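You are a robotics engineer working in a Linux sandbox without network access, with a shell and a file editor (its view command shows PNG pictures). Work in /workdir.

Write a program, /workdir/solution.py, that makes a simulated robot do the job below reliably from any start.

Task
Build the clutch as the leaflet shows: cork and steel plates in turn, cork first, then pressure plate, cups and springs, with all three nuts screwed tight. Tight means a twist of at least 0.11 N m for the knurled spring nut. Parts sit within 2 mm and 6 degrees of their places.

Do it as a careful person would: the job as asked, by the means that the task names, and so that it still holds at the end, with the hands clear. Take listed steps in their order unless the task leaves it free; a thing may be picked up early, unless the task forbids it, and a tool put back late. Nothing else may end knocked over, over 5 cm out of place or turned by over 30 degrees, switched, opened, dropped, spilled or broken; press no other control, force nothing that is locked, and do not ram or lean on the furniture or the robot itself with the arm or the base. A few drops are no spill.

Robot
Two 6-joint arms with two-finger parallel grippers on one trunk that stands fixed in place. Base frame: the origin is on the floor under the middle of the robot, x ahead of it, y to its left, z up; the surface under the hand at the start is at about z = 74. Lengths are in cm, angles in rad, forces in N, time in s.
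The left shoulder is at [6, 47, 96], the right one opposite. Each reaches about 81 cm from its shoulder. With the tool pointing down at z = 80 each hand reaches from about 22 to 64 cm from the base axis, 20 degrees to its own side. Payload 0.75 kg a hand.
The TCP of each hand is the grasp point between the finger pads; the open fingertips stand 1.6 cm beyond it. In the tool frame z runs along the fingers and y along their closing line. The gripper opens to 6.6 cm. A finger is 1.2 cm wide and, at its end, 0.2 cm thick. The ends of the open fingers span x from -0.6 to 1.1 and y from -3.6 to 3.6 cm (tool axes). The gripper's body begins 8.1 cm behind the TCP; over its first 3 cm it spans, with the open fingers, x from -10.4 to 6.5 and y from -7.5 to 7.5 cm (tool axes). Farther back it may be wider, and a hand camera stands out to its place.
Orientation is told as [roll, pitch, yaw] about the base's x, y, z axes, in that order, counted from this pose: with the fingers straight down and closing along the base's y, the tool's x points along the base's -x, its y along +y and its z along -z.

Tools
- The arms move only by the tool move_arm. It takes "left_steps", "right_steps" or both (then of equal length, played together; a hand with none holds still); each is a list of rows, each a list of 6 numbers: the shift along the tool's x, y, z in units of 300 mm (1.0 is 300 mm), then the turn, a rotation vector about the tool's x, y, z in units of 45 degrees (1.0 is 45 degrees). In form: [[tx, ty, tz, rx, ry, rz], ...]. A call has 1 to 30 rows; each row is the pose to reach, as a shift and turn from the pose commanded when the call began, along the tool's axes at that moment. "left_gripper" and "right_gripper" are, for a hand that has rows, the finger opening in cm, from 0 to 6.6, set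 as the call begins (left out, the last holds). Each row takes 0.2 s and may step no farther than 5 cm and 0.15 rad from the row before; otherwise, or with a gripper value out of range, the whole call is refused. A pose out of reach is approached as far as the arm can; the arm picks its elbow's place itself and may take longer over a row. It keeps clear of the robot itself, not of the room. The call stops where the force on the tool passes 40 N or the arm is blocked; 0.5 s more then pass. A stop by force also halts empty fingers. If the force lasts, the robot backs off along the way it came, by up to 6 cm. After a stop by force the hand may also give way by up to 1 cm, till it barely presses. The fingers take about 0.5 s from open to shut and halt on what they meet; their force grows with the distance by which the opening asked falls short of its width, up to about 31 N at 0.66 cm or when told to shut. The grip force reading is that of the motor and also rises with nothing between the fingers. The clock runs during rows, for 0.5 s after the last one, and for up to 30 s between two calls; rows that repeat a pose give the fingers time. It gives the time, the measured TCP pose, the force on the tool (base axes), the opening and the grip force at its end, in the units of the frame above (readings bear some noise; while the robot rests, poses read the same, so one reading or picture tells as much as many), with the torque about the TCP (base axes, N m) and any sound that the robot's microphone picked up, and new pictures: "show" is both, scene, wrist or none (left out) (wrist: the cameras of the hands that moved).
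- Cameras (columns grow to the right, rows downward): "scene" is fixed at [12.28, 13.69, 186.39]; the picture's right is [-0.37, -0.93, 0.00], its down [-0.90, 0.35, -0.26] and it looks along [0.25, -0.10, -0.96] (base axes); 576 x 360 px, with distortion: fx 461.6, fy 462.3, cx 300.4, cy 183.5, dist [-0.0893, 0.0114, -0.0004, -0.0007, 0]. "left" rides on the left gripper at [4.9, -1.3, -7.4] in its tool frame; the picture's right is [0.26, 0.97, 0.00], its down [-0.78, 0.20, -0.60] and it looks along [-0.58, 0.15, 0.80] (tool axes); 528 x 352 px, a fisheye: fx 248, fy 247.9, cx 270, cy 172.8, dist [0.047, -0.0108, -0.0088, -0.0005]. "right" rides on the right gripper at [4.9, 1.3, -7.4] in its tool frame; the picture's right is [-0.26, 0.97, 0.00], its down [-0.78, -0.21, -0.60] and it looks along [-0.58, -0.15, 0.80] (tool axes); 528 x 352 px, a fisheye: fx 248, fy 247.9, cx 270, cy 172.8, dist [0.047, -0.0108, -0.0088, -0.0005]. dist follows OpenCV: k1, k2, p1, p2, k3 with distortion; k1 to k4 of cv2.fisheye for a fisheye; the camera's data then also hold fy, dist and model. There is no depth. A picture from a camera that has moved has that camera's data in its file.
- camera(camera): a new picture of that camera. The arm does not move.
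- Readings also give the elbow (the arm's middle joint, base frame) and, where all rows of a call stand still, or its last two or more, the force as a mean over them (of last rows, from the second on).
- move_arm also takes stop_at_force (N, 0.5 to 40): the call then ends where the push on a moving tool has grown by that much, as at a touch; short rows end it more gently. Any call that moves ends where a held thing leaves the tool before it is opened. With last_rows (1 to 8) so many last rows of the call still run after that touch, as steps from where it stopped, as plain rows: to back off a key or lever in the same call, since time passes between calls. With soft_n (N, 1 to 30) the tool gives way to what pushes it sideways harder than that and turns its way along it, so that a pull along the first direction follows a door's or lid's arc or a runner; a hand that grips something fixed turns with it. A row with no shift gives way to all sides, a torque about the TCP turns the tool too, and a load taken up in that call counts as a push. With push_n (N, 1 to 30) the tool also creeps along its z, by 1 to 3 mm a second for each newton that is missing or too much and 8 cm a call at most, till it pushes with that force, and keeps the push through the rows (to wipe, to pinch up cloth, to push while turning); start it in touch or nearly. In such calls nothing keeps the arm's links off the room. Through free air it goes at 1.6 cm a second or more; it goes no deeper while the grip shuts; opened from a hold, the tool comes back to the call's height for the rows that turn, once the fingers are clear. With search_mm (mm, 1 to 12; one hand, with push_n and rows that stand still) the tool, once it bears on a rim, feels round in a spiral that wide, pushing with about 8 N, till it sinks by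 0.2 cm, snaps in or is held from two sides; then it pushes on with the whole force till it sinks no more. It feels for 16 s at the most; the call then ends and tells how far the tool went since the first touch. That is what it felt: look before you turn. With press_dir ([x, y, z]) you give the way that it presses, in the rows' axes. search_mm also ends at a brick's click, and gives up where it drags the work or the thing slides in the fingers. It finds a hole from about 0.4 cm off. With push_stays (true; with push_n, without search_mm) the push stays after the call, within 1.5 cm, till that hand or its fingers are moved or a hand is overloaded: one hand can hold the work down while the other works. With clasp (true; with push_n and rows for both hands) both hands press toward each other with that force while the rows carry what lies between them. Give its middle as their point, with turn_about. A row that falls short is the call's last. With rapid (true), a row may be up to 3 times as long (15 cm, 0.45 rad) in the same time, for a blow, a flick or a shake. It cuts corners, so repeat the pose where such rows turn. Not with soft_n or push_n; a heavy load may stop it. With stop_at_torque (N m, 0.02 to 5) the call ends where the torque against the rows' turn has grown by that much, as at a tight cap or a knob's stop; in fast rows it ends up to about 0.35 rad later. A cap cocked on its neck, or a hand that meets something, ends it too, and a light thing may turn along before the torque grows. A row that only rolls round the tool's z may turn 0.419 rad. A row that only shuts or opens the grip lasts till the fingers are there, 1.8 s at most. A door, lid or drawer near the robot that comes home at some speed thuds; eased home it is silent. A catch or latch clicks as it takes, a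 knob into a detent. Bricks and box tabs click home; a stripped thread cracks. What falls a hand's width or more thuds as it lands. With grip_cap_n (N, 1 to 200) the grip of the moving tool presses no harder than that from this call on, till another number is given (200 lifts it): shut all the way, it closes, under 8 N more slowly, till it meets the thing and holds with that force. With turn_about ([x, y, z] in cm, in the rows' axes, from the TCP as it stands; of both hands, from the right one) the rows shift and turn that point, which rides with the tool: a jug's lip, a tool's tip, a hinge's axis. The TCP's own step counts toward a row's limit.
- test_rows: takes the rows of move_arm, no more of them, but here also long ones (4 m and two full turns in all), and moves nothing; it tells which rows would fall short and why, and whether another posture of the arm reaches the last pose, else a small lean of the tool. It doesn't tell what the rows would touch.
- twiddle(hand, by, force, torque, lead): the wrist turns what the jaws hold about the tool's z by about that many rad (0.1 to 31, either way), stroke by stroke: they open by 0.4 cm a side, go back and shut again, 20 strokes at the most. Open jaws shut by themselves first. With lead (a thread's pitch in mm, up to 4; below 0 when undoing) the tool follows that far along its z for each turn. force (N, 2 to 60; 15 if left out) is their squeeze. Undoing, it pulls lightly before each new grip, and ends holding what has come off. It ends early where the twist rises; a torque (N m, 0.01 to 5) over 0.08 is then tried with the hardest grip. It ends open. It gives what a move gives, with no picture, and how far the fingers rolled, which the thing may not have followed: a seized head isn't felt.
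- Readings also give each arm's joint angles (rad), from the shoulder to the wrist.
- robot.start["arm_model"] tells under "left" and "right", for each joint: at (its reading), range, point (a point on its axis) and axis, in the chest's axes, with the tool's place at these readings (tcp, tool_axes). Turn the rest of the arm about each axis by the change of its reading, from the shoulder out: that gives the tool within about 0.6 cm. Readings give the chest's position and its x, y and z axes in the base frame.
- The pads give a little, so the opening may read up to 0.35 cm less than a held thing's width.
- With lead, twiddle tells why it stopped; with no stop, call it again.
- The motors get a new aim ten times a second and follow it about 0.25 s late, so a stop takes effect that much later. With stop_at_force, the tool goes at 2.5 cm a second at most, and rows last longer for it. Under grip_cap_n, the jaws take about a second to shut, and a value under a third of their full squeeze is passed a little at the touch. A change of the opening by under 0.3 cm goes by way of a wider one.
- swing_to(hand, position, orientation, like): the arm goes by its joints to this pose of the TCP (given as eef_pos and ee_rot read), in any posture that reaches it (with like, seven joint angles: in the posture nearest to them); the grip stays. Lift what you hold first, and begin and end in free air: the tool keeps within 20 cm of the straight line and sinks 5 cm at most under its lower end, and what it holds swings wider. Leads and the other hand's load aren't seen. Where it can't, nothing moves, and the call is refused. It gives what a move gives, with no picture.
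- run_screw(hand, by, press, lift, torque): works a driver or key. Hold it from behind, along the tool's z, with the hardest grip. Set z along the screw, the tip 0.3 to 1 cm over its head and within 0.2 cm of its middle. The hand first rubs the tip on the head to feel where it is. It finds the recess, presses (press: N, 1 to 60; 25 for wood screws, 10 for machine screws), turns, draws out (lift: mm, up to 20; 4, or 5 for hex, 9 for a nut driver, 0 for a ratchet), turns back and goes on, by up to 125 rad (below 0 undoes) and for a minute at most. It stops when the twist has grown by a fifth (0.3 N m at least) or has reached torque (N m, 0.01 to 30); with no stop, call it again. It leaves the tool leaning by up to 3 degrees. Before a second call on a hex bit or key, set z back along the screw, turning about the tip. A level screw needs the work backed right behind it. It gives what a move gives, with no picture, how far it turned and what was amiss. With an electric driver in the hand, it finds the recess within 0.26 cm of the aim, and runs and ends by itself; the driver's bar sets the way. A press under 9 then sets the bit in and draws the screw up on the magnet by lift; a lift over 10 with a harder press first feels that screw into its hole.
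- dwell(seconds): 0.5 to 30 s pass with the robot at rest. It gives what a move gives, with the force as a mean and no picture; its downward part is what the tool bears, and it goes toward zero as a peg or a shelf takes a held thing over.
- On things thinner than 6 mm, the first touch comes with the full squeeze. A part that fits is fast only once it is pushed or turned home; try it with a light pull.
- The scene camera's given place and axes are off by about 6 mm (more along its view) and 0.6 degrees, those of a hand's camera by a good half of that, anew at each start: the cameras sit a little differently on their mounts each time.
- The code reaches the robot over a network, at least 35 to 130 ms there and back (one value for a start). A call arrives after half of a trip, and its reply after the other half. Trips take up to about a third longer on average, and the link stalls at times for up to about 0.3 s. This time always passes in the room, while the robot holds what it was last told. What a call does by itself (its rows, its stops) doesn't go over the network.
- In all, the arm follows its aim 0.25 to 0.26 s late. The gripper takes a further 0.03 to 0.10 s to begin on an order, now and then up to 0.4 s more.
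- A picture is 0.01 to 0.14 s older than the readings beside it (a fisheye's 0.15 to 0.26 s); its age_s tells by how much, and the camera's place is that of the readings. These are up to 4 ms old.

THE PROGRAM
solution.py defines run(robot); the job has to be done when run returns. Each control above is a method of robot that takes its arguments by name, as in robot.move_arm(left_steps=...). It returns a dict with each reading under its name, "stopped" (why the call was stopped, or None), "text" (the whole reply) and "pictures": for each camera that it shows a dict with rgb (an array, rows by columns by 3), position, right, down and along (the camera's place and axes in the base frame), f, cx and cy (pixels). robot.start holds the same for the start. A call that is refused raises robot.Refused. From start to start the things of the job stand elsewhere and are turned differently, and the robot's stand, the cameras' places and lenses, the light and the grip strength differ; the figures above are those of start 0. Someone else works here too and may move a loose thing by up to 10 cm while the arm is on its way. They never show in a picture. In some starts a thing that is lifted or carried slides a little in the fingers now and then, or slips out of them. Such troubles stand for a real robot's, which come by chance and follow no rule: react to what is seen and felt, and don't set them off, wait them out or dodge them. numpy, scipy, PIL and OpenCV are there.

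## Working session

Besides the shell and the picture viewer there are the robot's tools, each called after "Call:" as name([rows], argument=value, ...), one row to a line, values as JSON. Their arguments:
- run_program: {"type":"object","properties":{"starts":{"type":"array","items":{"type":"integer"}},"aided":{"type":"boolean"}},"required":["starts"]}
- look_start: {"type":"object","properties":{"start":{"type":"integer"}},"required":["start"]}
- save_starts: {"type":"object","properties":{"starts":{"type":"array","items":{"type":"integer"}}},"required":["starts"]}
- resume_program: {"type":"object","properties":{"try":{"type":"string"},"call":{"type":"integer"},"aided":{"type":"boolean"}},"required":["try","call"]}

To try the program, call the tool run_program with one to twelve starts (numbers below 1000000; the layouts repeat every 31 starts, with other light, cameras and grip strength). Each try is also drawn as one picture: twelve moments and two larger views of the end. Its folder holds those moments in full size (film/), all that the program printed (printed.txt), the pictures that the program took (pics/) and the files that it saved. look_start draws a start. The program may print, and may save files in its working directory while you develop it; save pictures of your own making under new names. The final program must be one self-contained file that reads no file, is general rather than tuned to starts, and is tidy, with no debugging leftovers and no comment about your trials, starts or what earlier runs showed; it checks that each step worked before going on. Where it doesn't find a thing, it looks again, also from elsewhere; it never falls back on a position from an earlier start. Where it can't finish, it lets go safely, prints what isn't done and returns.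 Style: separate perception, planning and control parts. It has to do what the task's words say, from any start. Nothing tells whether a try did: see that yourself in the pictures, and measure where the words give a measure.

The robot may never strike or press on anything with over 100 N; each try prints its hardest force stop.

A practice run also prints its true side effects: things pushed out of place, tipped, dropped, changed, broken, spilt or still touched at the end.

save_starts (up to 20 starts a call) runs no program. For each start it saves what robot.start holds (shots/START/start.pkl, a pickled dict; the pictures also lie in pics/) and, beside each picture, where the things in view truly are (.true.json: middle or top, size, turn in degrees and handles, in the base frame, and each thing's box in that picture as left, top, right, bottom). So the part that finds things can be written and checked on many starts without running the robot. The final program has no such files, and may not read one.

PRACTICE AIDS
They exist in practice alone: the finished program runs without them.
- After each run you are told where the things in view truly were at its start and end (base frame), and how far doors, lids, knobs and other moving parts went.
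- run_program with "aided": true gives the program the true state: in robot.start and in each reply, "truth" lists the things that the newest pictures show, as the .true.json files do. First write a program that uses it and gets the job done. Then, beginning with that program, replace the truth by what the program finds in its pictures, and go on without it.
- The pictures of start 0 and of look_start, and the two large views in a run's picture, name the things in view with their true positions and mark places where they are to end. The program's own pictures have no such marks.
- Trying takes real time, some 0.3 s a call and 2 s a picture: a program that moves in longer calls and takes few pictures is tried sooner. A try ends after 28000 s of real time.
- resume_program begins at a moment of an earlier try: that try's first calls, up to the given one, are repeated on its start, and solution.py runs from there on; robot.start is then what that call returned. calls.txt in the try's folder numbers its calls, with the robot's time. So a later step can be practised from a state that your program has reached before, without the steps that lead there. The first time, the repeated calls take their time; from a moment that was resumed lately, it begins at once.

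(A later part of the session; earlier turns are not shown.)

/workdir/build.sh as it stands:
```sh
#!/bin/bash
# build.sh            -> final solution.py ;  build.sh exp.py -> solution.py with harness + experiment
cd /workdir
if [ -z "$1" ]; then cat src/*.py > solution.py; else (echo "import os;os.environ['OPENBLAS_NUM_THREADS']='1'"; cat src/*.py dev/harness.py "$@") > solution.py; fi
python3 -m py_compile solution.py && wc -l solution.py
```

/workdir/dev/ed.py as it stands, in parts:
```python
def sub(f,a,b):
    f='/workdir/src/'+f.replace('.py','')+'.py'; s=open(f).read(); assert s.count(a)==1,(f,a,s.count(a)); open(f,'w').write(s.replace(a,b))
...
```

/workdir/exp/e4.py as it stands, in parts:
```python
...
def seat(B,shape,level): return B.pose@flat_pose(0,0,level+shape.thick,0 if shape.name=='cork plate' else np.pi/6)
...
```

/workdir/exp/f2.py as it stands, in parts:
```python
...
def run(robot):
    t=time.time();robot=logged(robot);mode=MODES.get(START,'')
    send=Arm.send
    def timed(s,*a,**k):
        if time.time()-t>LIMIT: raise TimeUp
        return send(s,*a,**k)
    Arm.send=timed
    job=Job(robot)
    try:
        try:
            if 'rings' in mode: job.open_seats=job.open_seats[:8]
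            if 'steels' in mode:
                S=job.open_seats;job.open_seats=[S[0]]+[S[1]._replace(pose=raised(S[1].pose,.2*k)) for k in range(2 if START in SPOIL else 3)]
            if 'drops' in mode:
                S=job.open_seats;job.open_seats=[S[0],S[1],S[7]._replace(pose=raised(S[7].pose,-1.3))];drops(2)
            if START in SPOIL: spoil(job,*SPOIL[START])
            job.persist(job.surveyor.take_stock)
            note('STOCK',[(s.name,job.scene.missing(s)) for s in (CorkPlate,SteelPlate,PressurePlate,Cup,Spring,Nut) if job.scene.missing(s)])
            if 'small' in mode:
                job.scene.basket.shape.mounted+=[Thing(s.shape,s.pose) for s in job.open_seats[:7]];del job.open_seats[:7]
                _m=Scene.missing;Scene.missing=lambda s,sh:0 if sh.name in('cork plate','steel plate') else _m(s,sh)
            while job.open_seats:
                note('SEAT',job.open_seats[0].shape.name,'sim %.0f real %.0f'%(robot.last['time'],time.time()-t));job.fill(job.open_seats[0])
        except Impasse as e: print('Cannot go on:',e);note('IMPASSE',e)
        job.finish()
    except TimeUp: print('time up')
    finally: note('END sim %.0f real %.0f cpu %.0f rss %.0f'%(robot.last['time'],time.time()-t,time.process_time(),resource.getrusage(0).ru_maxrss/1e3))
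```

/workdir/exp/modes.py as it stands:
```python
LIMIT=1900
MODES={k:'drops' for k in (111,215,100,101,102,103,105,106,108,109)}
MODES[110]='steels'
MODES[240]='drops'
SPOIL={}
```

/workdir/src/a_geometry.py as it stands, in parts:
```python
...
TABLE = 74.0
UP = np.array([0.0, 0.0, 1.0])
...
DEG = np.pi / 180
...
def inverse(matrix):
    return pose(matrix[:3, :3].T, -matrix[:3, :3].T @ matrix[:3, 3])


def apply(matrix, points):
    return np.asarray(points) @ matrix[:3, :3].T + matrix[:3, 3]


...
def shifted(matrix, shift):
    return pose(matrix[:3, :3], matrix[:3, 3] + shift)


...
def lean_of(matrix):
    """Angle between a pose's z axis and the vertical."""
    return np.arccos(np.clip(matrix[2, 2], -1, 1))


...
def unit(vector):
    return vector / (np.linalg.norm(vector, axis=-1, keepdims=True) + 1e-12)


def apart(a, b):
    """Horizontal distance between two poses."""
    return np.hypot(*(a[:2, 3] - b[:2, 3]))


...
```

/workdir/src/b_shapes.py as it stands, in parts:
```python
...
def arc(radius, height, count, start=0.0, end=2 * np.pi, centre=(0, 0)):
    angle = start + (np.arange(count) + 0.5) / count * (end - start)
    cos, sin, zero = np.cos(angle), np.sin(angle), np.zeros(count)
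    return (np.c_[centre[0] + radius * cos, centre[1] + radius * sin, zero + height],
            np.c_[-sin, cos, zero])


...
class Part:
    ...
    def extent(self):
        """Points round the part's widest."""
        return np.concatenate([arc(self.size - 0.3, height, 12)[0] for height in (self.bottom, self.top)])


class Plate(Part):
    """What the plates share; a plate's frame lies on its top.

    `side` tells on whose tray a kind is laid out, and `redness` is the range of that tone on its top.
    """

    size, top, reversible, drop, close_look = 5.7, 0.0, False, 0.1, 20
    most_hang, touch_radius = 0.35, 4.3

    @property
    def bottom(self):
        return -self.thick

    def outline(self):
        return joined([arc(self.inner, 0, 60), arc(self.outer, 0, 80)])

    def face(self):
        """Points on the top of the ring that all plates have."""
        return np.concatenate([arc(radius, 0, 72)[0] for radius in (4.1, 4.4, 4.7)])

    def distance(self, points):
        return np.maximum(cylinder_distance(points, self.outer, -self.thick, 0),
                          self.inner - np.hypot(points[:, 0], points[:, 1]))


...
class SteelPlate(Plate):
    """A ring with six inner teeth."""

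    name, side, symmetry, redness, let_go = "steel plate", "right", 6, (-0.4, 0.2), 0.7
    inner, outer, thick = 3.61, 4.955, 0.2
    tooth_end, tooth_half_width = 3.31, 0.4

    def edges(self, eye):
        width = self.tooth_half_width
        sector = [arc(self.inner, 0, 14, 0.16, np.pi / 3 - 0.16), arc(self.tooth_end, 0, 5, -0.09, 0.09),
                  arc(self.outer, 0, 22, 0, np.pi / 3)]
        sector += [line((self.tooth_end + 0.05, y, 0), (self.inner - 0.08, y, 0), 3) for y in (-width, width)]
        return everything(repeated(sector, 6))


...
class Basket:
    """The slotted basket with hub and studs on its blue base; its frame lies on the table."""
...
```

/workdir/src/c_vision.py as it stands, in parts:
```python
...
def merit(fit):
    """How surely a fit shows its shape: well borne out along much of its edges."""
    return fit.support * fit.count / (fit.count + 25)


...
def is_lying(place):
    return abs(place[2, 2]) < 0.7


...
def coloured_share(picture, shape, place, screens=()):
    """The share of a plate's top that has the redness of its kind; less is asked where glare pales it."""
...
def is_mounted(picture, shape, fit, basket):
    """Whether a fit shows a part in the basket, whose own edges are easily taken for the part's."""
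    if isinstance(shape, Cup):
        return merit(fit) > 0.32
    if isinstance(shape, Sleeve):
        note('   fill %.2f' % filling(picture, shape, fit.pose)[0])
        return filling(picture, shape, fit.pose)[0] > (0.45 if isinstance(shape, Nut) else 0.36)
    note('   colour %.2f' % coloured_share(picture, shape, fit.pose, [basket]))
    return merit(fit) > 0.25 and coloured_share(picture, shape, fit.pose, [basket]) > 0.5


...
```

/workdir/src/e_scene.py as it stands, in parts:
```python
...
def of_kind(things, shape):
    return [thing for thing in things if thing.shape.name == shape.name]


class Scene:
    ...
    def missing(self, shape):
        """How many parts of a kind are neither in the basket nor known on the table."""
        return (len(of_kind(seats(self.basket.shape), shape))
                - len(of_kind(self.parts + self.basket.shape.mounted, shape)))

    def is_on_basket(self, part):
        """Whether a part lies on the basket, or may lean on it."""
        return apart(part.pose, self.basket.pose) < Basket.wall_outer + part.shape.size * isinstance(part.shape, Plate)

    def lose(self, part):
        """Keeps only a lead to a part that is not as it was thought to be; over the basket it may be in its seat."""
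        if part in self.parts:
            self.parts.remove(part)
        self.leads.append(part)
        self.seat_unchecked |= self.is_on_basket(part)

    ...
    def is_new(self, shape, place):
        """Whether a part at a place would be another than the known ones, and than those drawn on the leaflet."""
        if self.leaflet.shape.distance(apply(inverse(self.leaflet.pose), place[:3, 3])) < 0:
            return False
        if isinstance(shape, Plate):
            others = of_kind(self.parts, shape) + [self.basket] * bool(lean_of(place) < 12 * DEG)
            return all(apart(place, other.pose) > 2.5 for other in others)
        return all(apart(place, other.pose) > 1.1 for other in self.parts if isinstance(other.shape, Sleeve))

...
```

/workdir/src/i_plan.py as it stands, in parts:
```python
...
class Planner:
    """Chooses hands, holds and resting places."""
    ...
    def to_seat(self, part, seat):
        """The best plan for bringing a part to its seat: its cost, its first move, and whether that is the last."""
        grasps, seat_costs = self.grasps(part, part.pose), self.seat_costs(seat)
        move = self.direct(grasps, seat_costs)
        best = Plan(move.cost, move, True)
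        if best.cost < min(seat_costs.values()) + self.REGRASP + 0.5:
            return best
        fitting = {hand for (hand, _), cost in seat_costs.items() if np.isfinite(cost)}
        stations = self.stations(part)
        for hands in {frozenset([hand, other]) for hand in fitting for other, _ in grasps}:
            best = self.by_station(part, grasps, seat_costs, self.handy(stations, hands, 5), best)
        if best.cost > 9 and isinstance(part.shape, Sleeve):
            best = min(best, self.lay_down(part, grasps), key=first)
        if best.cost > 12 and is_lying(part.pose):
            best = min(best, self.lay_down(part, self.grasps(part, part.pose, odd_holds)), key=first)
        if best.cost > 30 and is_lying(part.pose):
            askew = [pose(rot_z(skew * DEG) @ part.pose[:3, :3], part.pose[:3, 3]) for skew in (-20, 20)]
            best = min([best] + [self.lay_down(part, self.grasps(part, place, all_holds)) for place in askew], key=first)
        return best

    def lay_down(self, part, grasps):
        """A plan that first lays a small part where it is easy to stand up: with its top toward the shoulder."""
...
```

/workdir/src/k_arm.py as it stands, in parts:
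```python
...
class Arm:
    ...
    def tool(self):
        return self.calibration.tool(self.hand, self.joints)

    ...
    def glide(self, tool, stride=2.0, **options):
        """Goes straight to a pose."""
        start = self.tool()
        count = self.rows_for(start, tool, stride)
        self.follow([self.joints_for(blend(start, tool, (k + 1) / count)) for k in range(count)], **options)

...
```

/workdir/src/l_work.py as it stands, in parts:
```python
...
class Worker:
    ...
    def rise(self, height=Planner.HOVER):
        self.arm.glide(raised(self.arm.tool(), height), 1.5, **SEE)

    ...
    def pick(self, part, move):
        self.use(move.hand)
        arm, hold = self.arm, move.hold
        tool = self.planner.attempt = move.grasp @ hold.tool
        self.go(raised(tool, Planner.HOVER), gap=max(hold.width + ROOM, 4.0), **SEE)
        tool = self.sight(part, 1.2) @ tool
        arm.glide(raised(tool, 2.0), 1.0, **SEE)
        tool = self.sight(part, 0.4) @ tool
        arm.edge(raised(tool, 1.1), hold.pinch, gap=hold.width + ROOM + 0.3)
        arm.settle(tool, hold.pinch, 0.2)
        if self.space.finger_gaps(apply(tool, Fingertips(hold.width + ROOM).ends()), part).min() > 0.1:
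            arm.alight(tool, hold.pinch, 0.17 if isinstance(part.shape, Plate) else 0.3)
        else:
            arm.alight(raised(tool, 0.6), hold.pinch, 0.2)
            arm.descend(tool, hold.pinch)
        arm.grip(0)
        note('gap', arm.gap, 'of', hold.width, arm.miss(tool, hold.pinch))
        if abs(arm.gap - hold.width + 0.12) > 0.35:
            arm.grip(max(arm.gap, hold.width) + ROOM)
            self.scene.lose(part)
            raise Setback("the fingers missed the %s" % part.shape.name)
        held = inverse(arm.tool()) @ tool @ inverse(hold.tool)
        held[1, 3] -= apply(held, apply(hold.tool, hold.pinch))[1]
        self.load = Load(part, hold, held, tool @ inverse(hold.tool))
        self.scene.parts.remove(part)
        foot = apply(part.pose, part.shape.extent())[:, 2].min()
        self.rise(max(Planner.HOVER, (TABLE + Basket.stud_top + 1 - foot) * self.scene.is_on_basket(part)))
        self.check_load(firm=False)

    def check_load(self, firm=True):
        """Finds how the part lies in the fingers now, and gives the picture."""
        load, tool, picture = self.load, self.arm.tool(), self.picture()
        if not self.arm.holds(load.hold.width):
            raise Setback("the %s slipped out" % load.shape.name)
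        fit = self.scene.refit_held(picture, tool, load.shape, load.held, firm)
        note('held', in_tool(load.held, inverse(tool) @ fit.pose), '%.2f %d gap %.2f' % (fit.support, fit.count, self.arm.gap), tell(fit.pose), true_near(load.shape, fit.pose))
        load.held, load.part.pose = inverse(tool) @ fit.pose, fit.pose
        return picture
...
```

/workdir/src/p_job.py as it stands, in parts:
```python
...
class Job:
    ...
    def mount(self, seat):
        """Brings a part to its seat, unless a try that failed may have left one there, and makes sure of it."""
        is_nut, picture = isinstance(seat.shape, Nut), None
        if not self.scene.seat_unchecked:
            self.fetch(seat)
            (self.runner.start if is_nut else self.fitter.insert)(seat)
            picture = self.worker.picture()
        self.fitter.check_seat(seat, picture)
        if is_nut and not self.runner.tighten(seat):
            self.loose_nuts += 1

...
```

View /workdir/v/a.png

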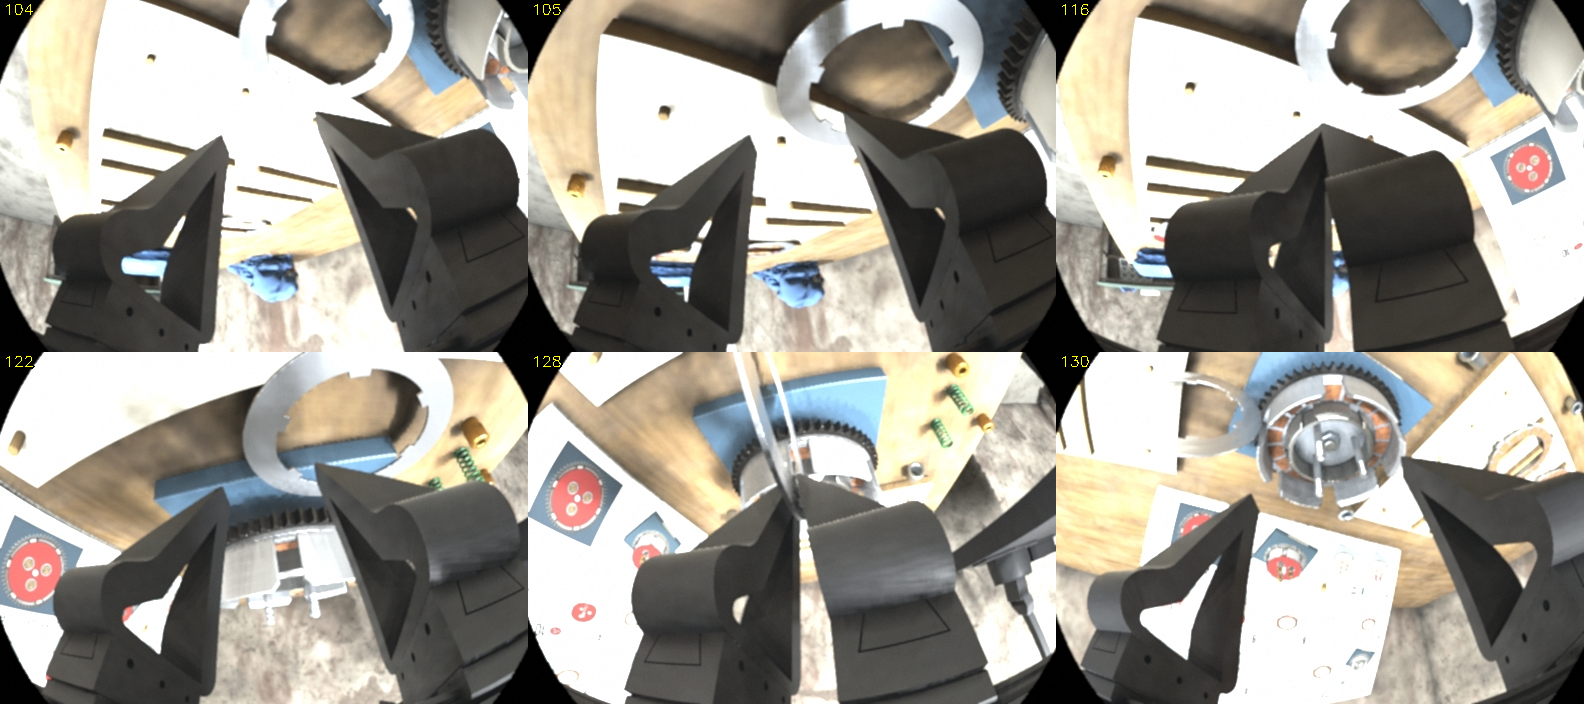

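```bash
cd /workdir/dev; cat ed.py; cat > /tmp/e1.py <<'E'
from ed import *
sub('i_plan.py','''        if best.cost > 9 and isinstance(part.shape, Sleeve):
            best = min(best, self.lay_down(part, grasps), key=first)
        if best.cost > 12 and is_lying(part.pose):
''','''        return best if isinstance(part.shape, Plate) else self.by_lying(part, grasps, best)

    def by_lying(self, part, grasps, best):
        """A plan that first lays a small part anew, if the best so far is a poor one."""
        if best.cost > 9:
            best = min(best, self.lay_down(part, grasps), key=first)
        if best.cost > 12 and is_lying(part.pose):
''')
sub('c_vision.py','''    return merit(fit) > 0.25 and coloured_share(picture, shape, fit.pose, [basket]) > 0.5
''','''    return merit(fit) > 0.25 and coloured_share(picture, shape, fit.pose, [basket]) > shape.least_share
''')
sub('b_shapes.py','''    `side` tells on whose tray a kind is laid out, and `redness` is the range of that tone on its top.
    """

    size, top, reversible, drop, close_look = 5.7, 0.0, False, 0.1, 20
    most_hang, touch_radius = 0.35, 4.3
''','''    `side` tells on whose tray a kind is laid out, `redness` is the range of that tone on its top, and
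    `least_share` is how much of its top must show that tone in the basket.
    """

    size, top, reversible, drop, close_look = 5.7, 0.0, False, 0.1, 20
    most_hang, touch_radius, least_share = 0.35, 4.3, 0.4
''')
sub('b_shapes.py','''    inner, outer, thick = 3.61, 4.955, 0.2
''','''    inner, outer, thick, least_share = 3.61, 4.955, 0.2, 0.88
''')
sub('e_scene.py','''            others = of_kind(self.parts, shape) + [self.basket] * bool(lean_of(place) < 12 * DEG)
            return all(apart(place, other.pose) > 2.5 for other in others)
''','''            others = of_kind(self.parts, shape) + [self.basket] * bool(lean_of(place) < 12 * DEG)
            return all(apart(place, other.pose) > 2.5 for other in others) and self.under_gear(shape, place) < 2.5
''')
sub('e_scene.py','''    def lose(self, part):
''','''    def under_gear(self, shape, place):
        """How far a part at a place reaches in under the basket's gear."""
        points = apply(inverse(self.basket.pose) @ place, arc(shape.size - 0.5, 0, 36)[0])
        return Basket.gear - np.hypot(*points[points[:, 2] < Basket.floor - 1, :2].T).min(initial=np.inf)

    def lose(self, part):
''')
sub('l_work.py','''        self.scene.parts.remove(part)
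        foot = apply(part.pose, part.shape.extent())[:, 2].min()
        self.rise(max(Planner.HOVER, (TABLE + Basket.stud_top + 1 - foot) * self.scene.is_on_basket(part)))
        self.check_load(firm=False)
''','''        self.scene.parts.remove(part)
        self.lift(part)
        self.check_load(firm=False)

    def lift(self, part):
        """Raises a part that was just gripped: out from under the basket's gear first, and over the studs if need be."""
        scene, foot = self.scene, apply(part.pose, part.shape.extent())[:, 2].min()
        overlap = scene.under_gear(part.shape, part.pose) + 0.6
        if overlap > 0:
            outward = unit((part.pose - scene.basket.pose)[:3, 3] * (1, 1, 0))
            self.arm.glide(shifted(self.arm.tool(), overlap * outward + 0.5 * UP), 0.5)
        self.rise(max(Planner.HOVER, (TABLE + Basket.stud_top + 1 - foot) * scene.is_on_basket(part)))
''')
sub('p_job.py','''        if not self.scene.seat_unchecked:
''','''        if not (self.scene.seat_unchecked and self.scene.missing(seat.shape) > 0):
''')
E
python3 /tmp/e1.py 2>&1 || (cp /tmp/e1.py . && python3 e1.py); cat ../src/k_arm.py; cat ../src/o_nut.py
```

```text
def sub(f,a,b):
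    f='/workdir/src/'+f.replace('.py','')+'.py'; s=open(f).read(); assert s.count(a)==1,(f,a,s.count(a)); open(f,'w').write(s.replace(a,b))
def between(f,a,b,new):
    f='/workdir/src/'+f.replace('.py','')+'.py'; s=open(f).read(); assert s.count(a)==1,(f,a,s.count(a)); i=s.index(a); j=s.index(b,i) if b else len(s); open(f,'w').write(s[:i]+new+s[j:])
Traceback (most recent call last):
  File "/tmp/e1.py", line 1, in <module>
    from ed import *
ModuleNotFoundError: No module named 'ed'
# --------------------------------------------------------------------------
# Control: one arm
# --------------------------------------------------------------------------

class Arm:
    """Moves one hand to true poses.

    A joint follows its aim only once that lies beyond the joint's friction (PLAY) and its
    sag, so the aims are led by that much; `slack` is where each aim lies within the play.
    """

    PLAY = np.array([2.5, 5.0, 5.0, 1.5, 1.5, 4.0]) * 1e-3
    LOADED_PLAY = np.array([0.0, 0.011, 0.0, 0.0, 0.0, 0.0])
    LIGHT = np.array([0, 0, 0, 1, 1, 1])
    SAG = np.array([-0.022, -0.02, 0.0])
    ROW_SHIFT, ROW_TURN, MOST_ROWS = 4.0, 0.13, 30
    HAUL_LEAD, BLOCKING_FORCE = 0.003, 12.0

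    def __init__(self, robot, hand, calibration):
        self.robot, self.hand, self.calibration = robot, hand, calibration
        self.linkage = calibration.linkage[hand]
        self.slack, self.lag = np.zeros(6), np.zeros(6)
        self.read(robot.start)

    def read(self, reply):
        self.joints = self.linkage.joints(read_tool(reply, self.hand))
        self.gap, self.squeeze = reply[self.hand + "_finger_gap"], reply[self.hand + "_finger_force"]
        self.force, self.torque = (np.array(reply[self.hand + name]) for name in ("_contact_force", "_wrist_torque"))
        self.reply = reply

    def tool(self):
        return self.calibration.tool(self.hand, self.joints)

    def joints_for(self, tool):
        return self.calibration.joints(self.hand, tool, 0.15)

    def holds(self, width):
        """Whether something of about this width keeps the shut fingers apart."""
        return max(width - 0.8, 0.5) < self.gap < width + 0.4

    def play(self, joints):
        return self.PLAY + self.LOADED_PLAY * self.linkage.levers(joints)[0]

    def aim(self, joints, slack):
        aim = joints + slack
        aim[Calibration.SAGGING] += self.SAG * self.linkage.levers(joints)
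        return aim

    def aims(self, path):
        """The poses to command for passing through joint readings, and the readings and slack at the end."""
        slack, before = self.slack * self.LIGHT, self.joints
        poses = [self.linkage.forward(self.aim(self.joints, self.slack))]
        for joints in path:
            moving = np.abs(joints - before) > 4e-4
            slack = np.where(moving, self.play(joints) * np.sign(joints - before), slack)
            before = np.where(moving, joints, before)
            last, following = poses[-1], self.linkage.forward(self.aim(before, slack))
            step = step_between(last, following)
            count = 1 + int(max(np.linalg.norm(step[:3]) / 4.9, np.linalg.norm(step[3:]) / 0.147))
            poses += [blend(last, following, (k + 1) / count) for k in range(count)]
        return poses, before, slack

    def send(self, steps, gap=None, **options):
        """Plays steps from the commanded pose, in cm and rad along the tool's axes."""
        rows = [list(np.r_[step[:3] / 30, step[3:] / (np.pi / 4)]) for step in np.array(steps, float)]
        if gap is not None:
            options[self.hand + "_gripper"] = float(np.clip(gap, 0, 6.6))
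        try:
            self.read(self.robot.move_arm(**{self.hand + "_steps": rows}, **options))
        except self.robot.Refused as refusal:
            raise Setback("a move was refused: %s" % refusal) from refusal

    def follow(self, path, gap=None, rest=0, **options):
        """Passes through joint readings, one a row, and stays at the last for `rest` more rows."""
        poses, joints, slack = self.aims(path)
        if len(poses) - 1 + rest > self.MOST_ROWS:
            part = min(len(path) * 2 // 3, self.MOST_ROWS - 4)
            self.follow(path[:part], gap, **{**options, "show": "none"})
            return self.follow(path[part:], None, rest, **options)
        before, play = self.joints, self.play(joints)
        self.send([step_between(poses[0], aim) for aim in poses[1:] + poses[-1:] * rest], gap, **options)
        self.lag = slack + joints - self.joints
        driven = (np.abs(slack) > 0.9 * play) & (np.abs(self.joints - before) > 1.5e-3)
        self.slack = np.clip(self.lag, -play, play)
        self.slack += 0.6 * driven * (slack - self.slack)
        self.heed_stop()

    def heed_block(self):
        """Notes that the last move fell short because the hand met something."""
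        self.slack = self.lag

    def heed_stop(self):
        """A stop puts the aims where the joints are; any but the asked one on torque is a setback."""
        if self.reply["stopped"]:
            self.slack = self.joints - self.aim(self.joints, 0)
            if "left the tool" in self.reply["stopped"]:
                raise Slip("a part slipped out of the fingers")
            if "torque grew" not in self.reply["stopped"]:
                raise Setback(self.reply["stopped"])

    def roll(self, angle, pivot, stride=0.4, **options):
        """Turns the wrist alone, about a line along the fingers; this shakes the other joints to their aims."""
        count = 1 + int(abs(angle) / stride)
        self.send([np.r_[0, 0, 0, 0, 0, angle * (k + 1) / count] for k in range(count)],
                  turn_about=[float(pivot[0]), float(pivot[1]), 0.0], **options)
        self.slack = self.slack * np.exp(-(angle / 3) ** 2)
        self.slack[5] = np.sign(angle) * self.PLAY[5]
        self.heed_stop()

    def swivel(self, angle, pivot, press=0.0, **options):
        """Turns the hand slowly clockwise about the vertical through a riding point, aiming lower by `press`."""
        shares, tool = np.linspace(0, 1, 2 + int(abs(angle) / 0.07))[1:], raised(self.tool(), -press)
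        self.follow([self.joints_for(swivelled(tool, pivot, share * angle)) for share in shares], **options)

    def stir(self, tool, point, shifts, radii):
        """Circles a riding point about its place by the wrist, while the arm takes that place through shifts."""
        start, path = raised(self.tool(), self.miss(tool, point)[2]), []
        for k, (shift, radius) in enumerate(zip(shifts, radii)):
            path.append(self.nudged(self.joints_for(shifted(start, shift)), shifted(tool, shift + radius * heading(k)), point))
        self.follow(path)
        self.heed_block()

    def rows_for(self, start, end, stride):
        step = step_between(start, end)
        return 1 + int(max(np.linalg.norm(step[:3]) / stride, np.linalg.norm(step[3:]) / self.ROW_TURN))

    def glide(self, tool, stride=2.0, **options):
        """Goes straight to a pose."""
        start = self.tool()
        count = self.rows_for(start, tool, stride)
        self.follow([self.joints_for(blend(start, tool, (k + 1) / count)) for k in range(count)], **options)

    def travel(self, waypoints, **options):
        """Goes through joint readings, easing in and out."""
        corners = np.array([self.joints] + list(waypoints))
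        fine = np.concatenate([np.linspace(a, b, 20, endpoint=False) for a, b in zip(corners, corners[1:])]
                              + [corners[-1:]])
        tools = [self.linkage.forward(joints) for joints in fine]
        steps = np.array([step_between(a, b) for a, b in zip(tools, tools[1:])])
        costs = np.maximum(np.linalg.norm(steps[:, :3], axis=1) / self.ROW_SHIFT,
                           np.linalg.norm(steps[:, 3:], axis=1) / self.ROW_TURN) + 1e-9
        progress = np.r_[0, np.cumsum(costs)]
        count = int(progress[-1] + 3)
        pace = np.minimum(np.minimum(np.arange(count), np.arange(count)[::-1]) * 0.35 + 0.3, 1.0)
        marks = np.cumsum(pace) / pace.sum() * progress[-1]
        self.follow(np.array([np.interp(marks, progress, column) for column in fine.T]).T, **options)

    def miss(self, tool, point):
        """How far a point that rides with the tool is from where a pose would put it, and the turn about the vertical."""
        return self.miss_at(self.joints, tool, point)

    def miss_at(self, joints, tool, point):
        now = self.calibration.tool(self.hand, joints)
        return np.r_[apply(tool, point) - apply(now, point), turn_vector(tool[:3, :3] @ now[:3, :3].T)[2]]

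    def nudged(self, joints, tool, point):
        """Joint readings with the wrist so changed that a riding point is over its place."""
        joints = joints.copy()
        for _ in range(2):
            axes, pivots = (rows[3:] for rows in self.linkage.axes(joints + self.calibration.offsets(self.hand, joints)))
            answer = np.c_[np.cross(axes, apply(tool, point) - pivots)[:, :2], axes[:, 2]].T
            joints[3:] += np.linalg.solve(answer, self.miss_at(joints, tool, point)[[0, 1, 3]])
        return joints

    def edge(self, tool, point, stride=1.0, **options):
        """Brings a riding point to its place: the height by the arm, the rest by the wrist, which has little play."""
        rise = self.miss(tool, point)[2]
        joints = self.nudged(self.joints_for(raised(self.tool(), rise)) if abs(rise) > 0.12 else self.joints, tool, point)
        count = 1 + int(max(abs(rise) / stride, np.abs(joints - self.joints).max() / self.ROW_TURN))
        self.follow(np.linspace(self.joints, joints, count + 1)[1:], **options)
        note('    edge %.2f' % rise, self.miss(tool, point))

    def descend(self, tool, point):
        """Lowers a riding point to its place in ever shorter steps; tells whether nothing stopped it short."""
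        shortfall, surplus, blocked = 0.0, np.zeros(6), False
        for _ in range(5):
            left = -self.miss(tool, point)[2]
            if left < 0.13 or blocked:
                break
            aim = raised(tool, min(0.25 * left, 0.35) * (left > 0.2))
            self.edge(aim, point, 0.4)
            shortfall += max(-self.miss(aim, point)[2], 0)
            surplus += self.lag - self.slack
            blocked = shortfall > 0.7 or self.force[2] > self.BLOCKING_FORCE
        if blocked:
            self.slack = self.slack + surplus
        return self.miss(tool, point)[2] > -0.3

    def haul(self, shift):
        """Draws the basket along by aiming ever farther beyond it, most of all with the soft first joint; then eases off."""
        start, way, length, aimed = self.tool(), unit(shift), np.linalg.norm(shift), 0.0
        lead = np.r_[self.HAUL_LEAD * np.cross(start[:3, 3] - self.linkage.shoulder, way)[2], np.zeros(5)]
        for _ in range(8):
            done = (self.tool() - start)[:3, 3] @ way
            note('haul %.2f of %.2f' % (done, aimed), (self.tool() - start)[:3, 3], lead[0], self.reply[self.hand + '_contact_force'], self.gap)
            if done > length - 0.3 or aimed > done + 3:
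                break
            marks = np.linspace(aimed, aimed + min(length - done, 1.5), 7)[1:]
            self.follow([self.joints_for(shifted(start, mark * way)) + min(mark, 1) * lead for mark in marks], rest=1)
            self.heed_block()
            aimed = marks[-1]
        self.glide(shifted(self.tool(), -0.1 * way), rest=2)

    def alight(self, tool, point, within):
        """Comes down to a pose in free air, from above again if it sank too far."""
        for _ in range(3):
            self.descend(tool, point)
            self.settle(tool, point, 0.1, 2)
            if self.miss(tool, point)[2] < within:
                return
            self.edge(raised(tool, 0.1), point, 0.4)

    def settle(self, tool, point, within=0.07, tries=4):
        """Corrects the hand till the readings put a riding point over its place."""
        for _ in range(tries):
            miss = self.miss(tool, point)
            if np.hypot(miss[0], miss[1]) < within and abs(miss[3]) < 0.012:
                return
            self.edge(raised(tool, -miss[2]), point)

    def grip(self, gap, **options):
        self.follow([self.joints], gap, rest=2, **options)

    def shot(self):
        """The picture of the last reply."""
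        return Shot(self.hand, self.joints, self.gap, self.reply["pictures"][self.hand])


# --------------------------------------------------------------------------
# Control: screwing a nut on
# --------------------------------------------------------------------------

class NutRunner:
    """Starts a nut on its stud, runs it down by long rolls of the wrist and pulls it tight."""

    OPEN, LIFT = 2.6, 1.3
    TIGHT, PULL, AFTER_PULL = 0.112, 0.9, 0.4
    FREE_TURNS, TIGHT_TURNS, MOST_TURNS = 5.9, 7.2, 10

    def __init__(self, fitter):
        self.fitter, self.worker, self.scene, self.planner = fitter, fitter.worker, fitter.scene, fitter.planner
        self.turns = 0.0

    def catch(self, seat):
        """Stirs the held nut onto its stud and turns it; the thread has caught if the nut cannot be lifted then."""
        arm, foot = self.worker.arm, self.worker.load.foot()
        tool = self.fitter.over_seat(seat, Basket.stud_top - 0.3)
        arm.descend(tool, foot)
        note('nut down', arm.miss(tool, foot))
        self.fitter.feel_in(tool)
        arm.swivel(Planner.FIRST_TURN, foot, 0.5)
        arm.heed_block()
        beside, tool = arm.miss(tool, foot)[2] > 0.75, arm.tool()
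        note('nut turned', arm.miss(self.fitter.over_seat(seat, Basket.stud_top), foot), arm.torque)
        arm.glide(raised(tool, self.LIFT), 0.4, rest=1)
        note('nut lifted', arm.miss(tool, foot))
        if arm.miss(tool, foot)[2] < -0.5 * self.LIFT:
            return False
        arm.heed_block()
        arm.glide(tool)
        return not beside

    def start(self, seat):
        """Gets the held nut onto the thread of its stud."""
        fitter, self.turns = self.fitter, 0.0
        seat = fitter.bring(seat)
        for count in range(5):
            if count:
                fitter.back_off(seat, fitter.OVER_STUDS)
            if self.catch(seat):
                return fitter.leave(3.0)
        self.scene.basket_lost = True
        raise Setback("the nut's thread did not catch")

    def take_hold(self, seat, sweep, angle):
        """Shuts the fingers on the nut, with the wrist rolled by an angle from the middle of its stroke."""
        worker, arm = self.worker, self.worker.arm

        def goal():
            return rolled(self.planner.nut_grip(arm.hand, seat, sweep), NUT_PINCH, angle)

        if np.linalg.norm(arm.miss(goal(), NUT_PINCH)[:3]) > 1.2:
            worker.go(raised(goal(), 3.0), gap=self.OPEN, **SEE)
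        else:
            arm.grip(self.OPEN)
            arm.roll(arm.joints_for(goal())[5] - arm.joints[5], NUT_PINCH, show="wrist")
        note('  back', arm.miss(goal(), NUT_PINCH), true_near(Nut, self.scene.basket.pose @ seat.pose), true_near(Basket, self.scene.basket.pose))
        nut = Thing(seat.shape, self.scene.basket.pose @ seat.pose)
        if not self.scene.refit_basket(worker.picture(), [nut]) and arm.miss(goal(), NUT_PINCH)[2] < -1.2:
            self.scene.basket_lost = True
            raise Setback("the basket is not where it was")
        tool = goal()
        if arm.miss(tool, NUT_PINCH)[2] < -2:
            arm.glide(raised(tool, 1.8), 1.0)
            arm.settle(tool, NUT_PINCH, 0.15, 2)
        elif arm.tool()[:3, 2] @ tool[:3, 2] < np.cos(2.5 * DEG):
            arm.glide(tool, 1.0)
        for _ in range(2):
            if abs(arm.miss(tool, NUT_PINCH)[2]) > 0.25:
                arm.edge(tool, NUT_PINCH, 0.5)
        arm.settle(tool, NUT_PINCH, 0.12, 2)
        arm.grip(0)
        note('  hold', arm.miss(tool, NUT_PINCH), 'gap', arm.gap, 'lean %.0f' % (180 - lean_of(tool) / DEG))
        if not 1.1 < arm.gap < 1.95:
            raise Setback("the fingers missed the nut on its stud")

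    def spin(self, seat, most):
        """One long stroke of the wrist alone; gives its angle."""
        arm = self.worker.arm
        half = min(self.planner.nut_stroke(arm.hand, seat), most / 2)
        self.take_hold(seat, 0.0, -half)
        before = arm.joints[5]
        with suppress(Slip):
            arm.roll(2 * half, NUT_PINCH)
        note('spin %.2f of %.2f' % (arm.joints[5] - before, 2 * half), arm.reply['stopped'], arm.torque, arm.gap)
        return arm.joints[5] - before

    def pull(self, seat):
        """One short stroke truly about the stud, on till the pads slip; tells whether the twist was enough."""
        arm = self.worker.arm
        self.take_hold(seat, -(self.PULL + self.AFTER_PULL) / 2, 0.0)
        before = yaw_of(arm.tool() @ pose(DOWNWARD))
        tight = False
        with suppress(Slip):
            arm.swivel(self.PULL, NUT_PINCH, stop_at_torque=self.TIGHT)
            tight = bool(arm.reply["stopped"]) or arm.torque[2] > self.TIGHT
            note('pull %.2f' % wrap(before - yaw_of(arm.tool() @ pose(DOWNWARD))), bool(arm.reply['stopped']), arm.torque, arm.gap)
            arm.swivel(self.AFTER_PULL, NUT_PINCH)
            tight = tight or arm.torque[2] > self.TIGHT
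            note('after', arm.torque, arm.gap)
        return tight

    def enough_turns(self):
        return self.TIGHT_TURNS + np.interp(self.worker.arm.squeeze, (20, 30), (1.6, 0))

    def tighten(self, seat):
        """Turns a started nut till it was felt to be tight three times; tells whether it was.

        Each stroke in which the pads slip still takes the nut a little farther, so a weak grip gets more of them.
        """
        worker, tight = self.worker, 0
        worker.use(self.planner.nut_hand(seat))
        try:
            while self.turns < self.FREE_TURNS - 0.1:
                self.turns += self.spin(seat, 2 * np.pi * (self.FREE_TURNS - self.turns)) / (2 * np.pi)
                note('turns %.2f' % self.turns)
            while self.turns < (self.enough_turns() if tight >= 3 else self.MOST_TURNS):
                tight = tight + 1 if self.pull(seat) else max(tight - 0.5, 0)
                self.turns += (self.PULL + self.AFTER_PULL) / (2 * np.pi)
                note('turns %.2f' % self.turns, tight)
        finally:
            worker.arm.grip(self.OPEN)
            worker.rise()
        note('NUT DONE', true_near(Nut, self.scene.basket.pose @ seat.pose), true_near(Basket, self.scene.basket.pose))
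        return tight >= 3
```

```bash
cd /workdir; git status 2>/dev/null | head -3; grep -n -B1 "note(" src/*.py | grep -A1 ":\s*$" | cut -c1-170; grep -n "tell(\|true_near\|in_tool" src/*.py | grep -v "note(" ; cat src/a_geometry.py | sed -n 1,60p; cat dev/harness.py
```

```text
src/c_vision.py-433-    if isinstance(shape, Plate):
src/c_vision.py:434:        note('   colour %.2f merit %.2f' % (coloured_share(picture, shape, fit.pose), plate_merit(picture, shape, fit)))
--
src/c_vision.py-448-    if isinstance(shape, Sleeve):
src/c_vision.py:449:        note('   fill %.2f' % filling(picture, shape, fit.pose)[0])
--
src/d_calibration.py:95:    def note(self, shot, picture, landmark, fit):
--
--
src/e_scene.py-66-                if merit(fit) > (0.4 if thing is self.basket else 0.55):
src/e_scene.py:67:                    self.calibration.note(shot, picture, thing, fit)
--
src/n_fit.py-107-        if not scene.refit_basket(picture, [Thing(seat.shape, scene.basket.pose @ seat.pose)]):
src/n_fit.py:108:            note('no basket')
--
src/n_fit.py-110-        if place is None:
src/n_fit.py:111:            note('LAID', seat.shape.name, 'not seen')
--
src/p_job.py-26-            except Setback as setback:
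src/p_job.py:27:                note('SETBACK', setback)
import itertools
from collections import namedtuple
from contextlib import suppress

import cv2
import numpy as np
from scipy.spatial.transform import Rotation

cv2.setNumThreads(1)

TABLE = 74.0
UP = np.array([0.0, 0.0, 1.0])
DOWNWARD = np.diag([-1.0, 1.0, -1.0])
DEG = np.pi / 180
SIDES = {"left": 1, "right": -1}


class Setback(Exception):
    """A step did not work out, and can be tried again."""


class Slip(Setback):
    """What the fingers held has left them."""


class Impasse(Exception):
    """The job cannot go on."""


def first(option):
    return option[0]


# --------------------------------------------------------------------------
# Geometry: poses are 4 x 4 matrices, lengths are in cm
# --------------------------------------------------------------------------

def turn(vector):
    return cv2.Rodrigues(np.asarray(vector, float))[0]


def turn_vector(rotation):
    return Rotation.from_matrix(rotation).as_rotvec()


def rot_x(angle):
    c, s = np.cos(angle), np.sin(angle)
    return np.array([[1, 0, 0], [0, c, -s], [0, s, c]])


def rot_y(angle):
    c, s = np.cos(angle), np.sin(angle)
    return np.array([[c, 0, s], [0, 1, 0], [-s, 0, c]])


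def rot_z(angle):
    c, s = np.cos(angle), np.sin(angle)
    return np.array([[c, -s, 0], [s, c, 0], [0, 0, 1]])




# ---- development harness ----
import pickle, time, os, sys, types, glob
np.set_printoptions(suppress=True, linewidth=200, precision=2)
class Logged:
    def __init__(s, robot, n=0):
        s.r = robot; s.Refused = robot.Refused; s.start = robot.start; s.n = n; s.last = robot.start; s.truth = robot.start.get('truth', [])
        s.f = open('log.pkl', 'wb'); pickle.dump(('start', {}, robot.start), s.f); s.f.flush()
    def __getattr__(s, name):
        if name.startswith('_'): raise AttributeError(name)
        def call(**kw):
            s.n += 1
            try: r = getattr(s.r, name)(**kw)
            except s.Refused as e:
                pickle.dump((name, kw, str(e)), s.f); s.f.flush(); raise
            pickle.dump((name, kw, r), s.f); s.f.flush(); s.last = r
            if r.get('pictures'): s.truth = r.get('truth', [])
            if r.get('stopped'): note('STOPPED', r['stopped'][:150])
            odd = [l for l in r['text'].split('\n') if not l.startswith(('time', 'left_', 'right_', 'chest', 'pictures', 'stopped', 'stops so far', 'left joints allow', 'right joints allow'))]
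            if odd: note('TEXT', ' | '.join(odd)[:400])
            return r
        return call
_notes = open('notes.txt', 'w', buffering=1)
_robot = []
def note(*a): print('[%d]' % (_robot[0].n if _robot else 0), *a, file=_notes)
def logged(robot, n=0):
    _robot[:] = [Logged(robot, n)]; return _robot[0]
def _module():
    m = types.ModuleType(__name__); m.__dict__.update(globals()); sys.modules[__name__] = m
class _P(pickle.Pickler):
    def persistent_id(s, o): return 'robot' if isinstance(o, Logged) else None
class _U(pickle.Unpickler):
    def persistent_load(s, i): return _robot[0]
    def find_class(s, m, n): return globals()[n] if m == __name__ or m == 'solution' else super().find_class(m, n)
def checkpoint(state, tag=''):
    _module()
    with open('state_%d.pkl' % _robot[0].n, 'wb') as f: _P(f).dump((_robot[0].last['time'], state))
    note('checkpoint', tag)
def restore(robot):
    """the newest checkpoint whose time is that of robot.start"""
    start = os.getcwd().split('_start')[-1]
    for p in sorted(glob.glob('/workdir/runs/*_start%s/state_*.pkl' % start), key=os.path.getmtime)[::-1]:
        if p.startswith(os.getcwd()): continue
        logged(robot, int(p.split('_')[-1][:-4])) if not _robot else None
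        with open(p, 'rb') as f: t, state = _U(f).load()
        if abs(t - robot.start['time']) < .3:
            _robot[0].n = int(p.split('_')[-1][:-4]); note('restored', p); return state
    raise RuntimeError('no checkpoint at %s' % robot.start['time'])
def tell(T): return '%s yaw %.1f lean %.1f' % (T[:3, 3].round(2), yaw_of(T) / DEG, lean_of(T) / DEG)
def in_tool(a, b): return np.r_[b[:3, 3] - a[:3, 3], turn_vector(b[:3, :3] @ a[:3, :3].T) / DEG]
def true_near(shape, T):
    c = [t for t in _robot[0].truth if t['name'].endswith(shape.name)]
    if not c: return ''
    t = min(c, key=lambda t: np.linalg.norm(t['centre'] - T[:3, 3])); return 'TRUE', t['centre'], t['yaw'], t['tilt']
```

```bash
cd /workdir; cat dev/s1.py
```

```text
import re,sys,glob
for d in sorted(glob.glob('/workdir/runs/%s*/notes.txt'%sys.argv[1])):
    out=[];cur=None
    for l in open(d):
        m=re.match(r'\[(\d+)\] (.*)',l)
        if not m: continue
        n,t=m.groups()
        if t.startswith('SEAT'): out.append('\n   %s:'%t.split()[1][:3] if 0 else ' | '+(t.split()[1][:2] if 'cup' not in t else 'cu'))
        elif t.startswith('MOVE'):
            x=re.search(r'([\d.inf]+) (left|right|None) (-?\d+|None) (True|False)',t);out.append(' %s%s%s'%(x[2][0],x[3],'' if x[4]=='True' else '>'))
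        elif t.startswith('LAID'):
            x=re.search(r"hang (-?[\d.]+)",t);h=float(x[1]) if x else 9;me=1
            if h>.35 or me<.25: out.append(" h%.1f"%h)
        elif t.startswith('eased'): out.append(' E')
        elif t.startswith('felt in'): out.append(' f')
        elif t.startswith('SETBACK'): out.append(' !%s'%n)
    print(d.split('/')[-2],''.join(out))
```

```bash
cd /workdir; printf 'LIMIT=5000\nMODES={}\nSPOIL={}\n' > exp/modes.py; sed -i 's/job.open_seats=\[S\[0\],S\[1\],S\[7\]._replace(pose=raised(S\[7\].pose,-1.3))\]/job.open_seats=[S[0],S[1],S[7]]/' exp/f2.py; ./build.sh exp/f2.py
```

```text
3265 solution.py
```

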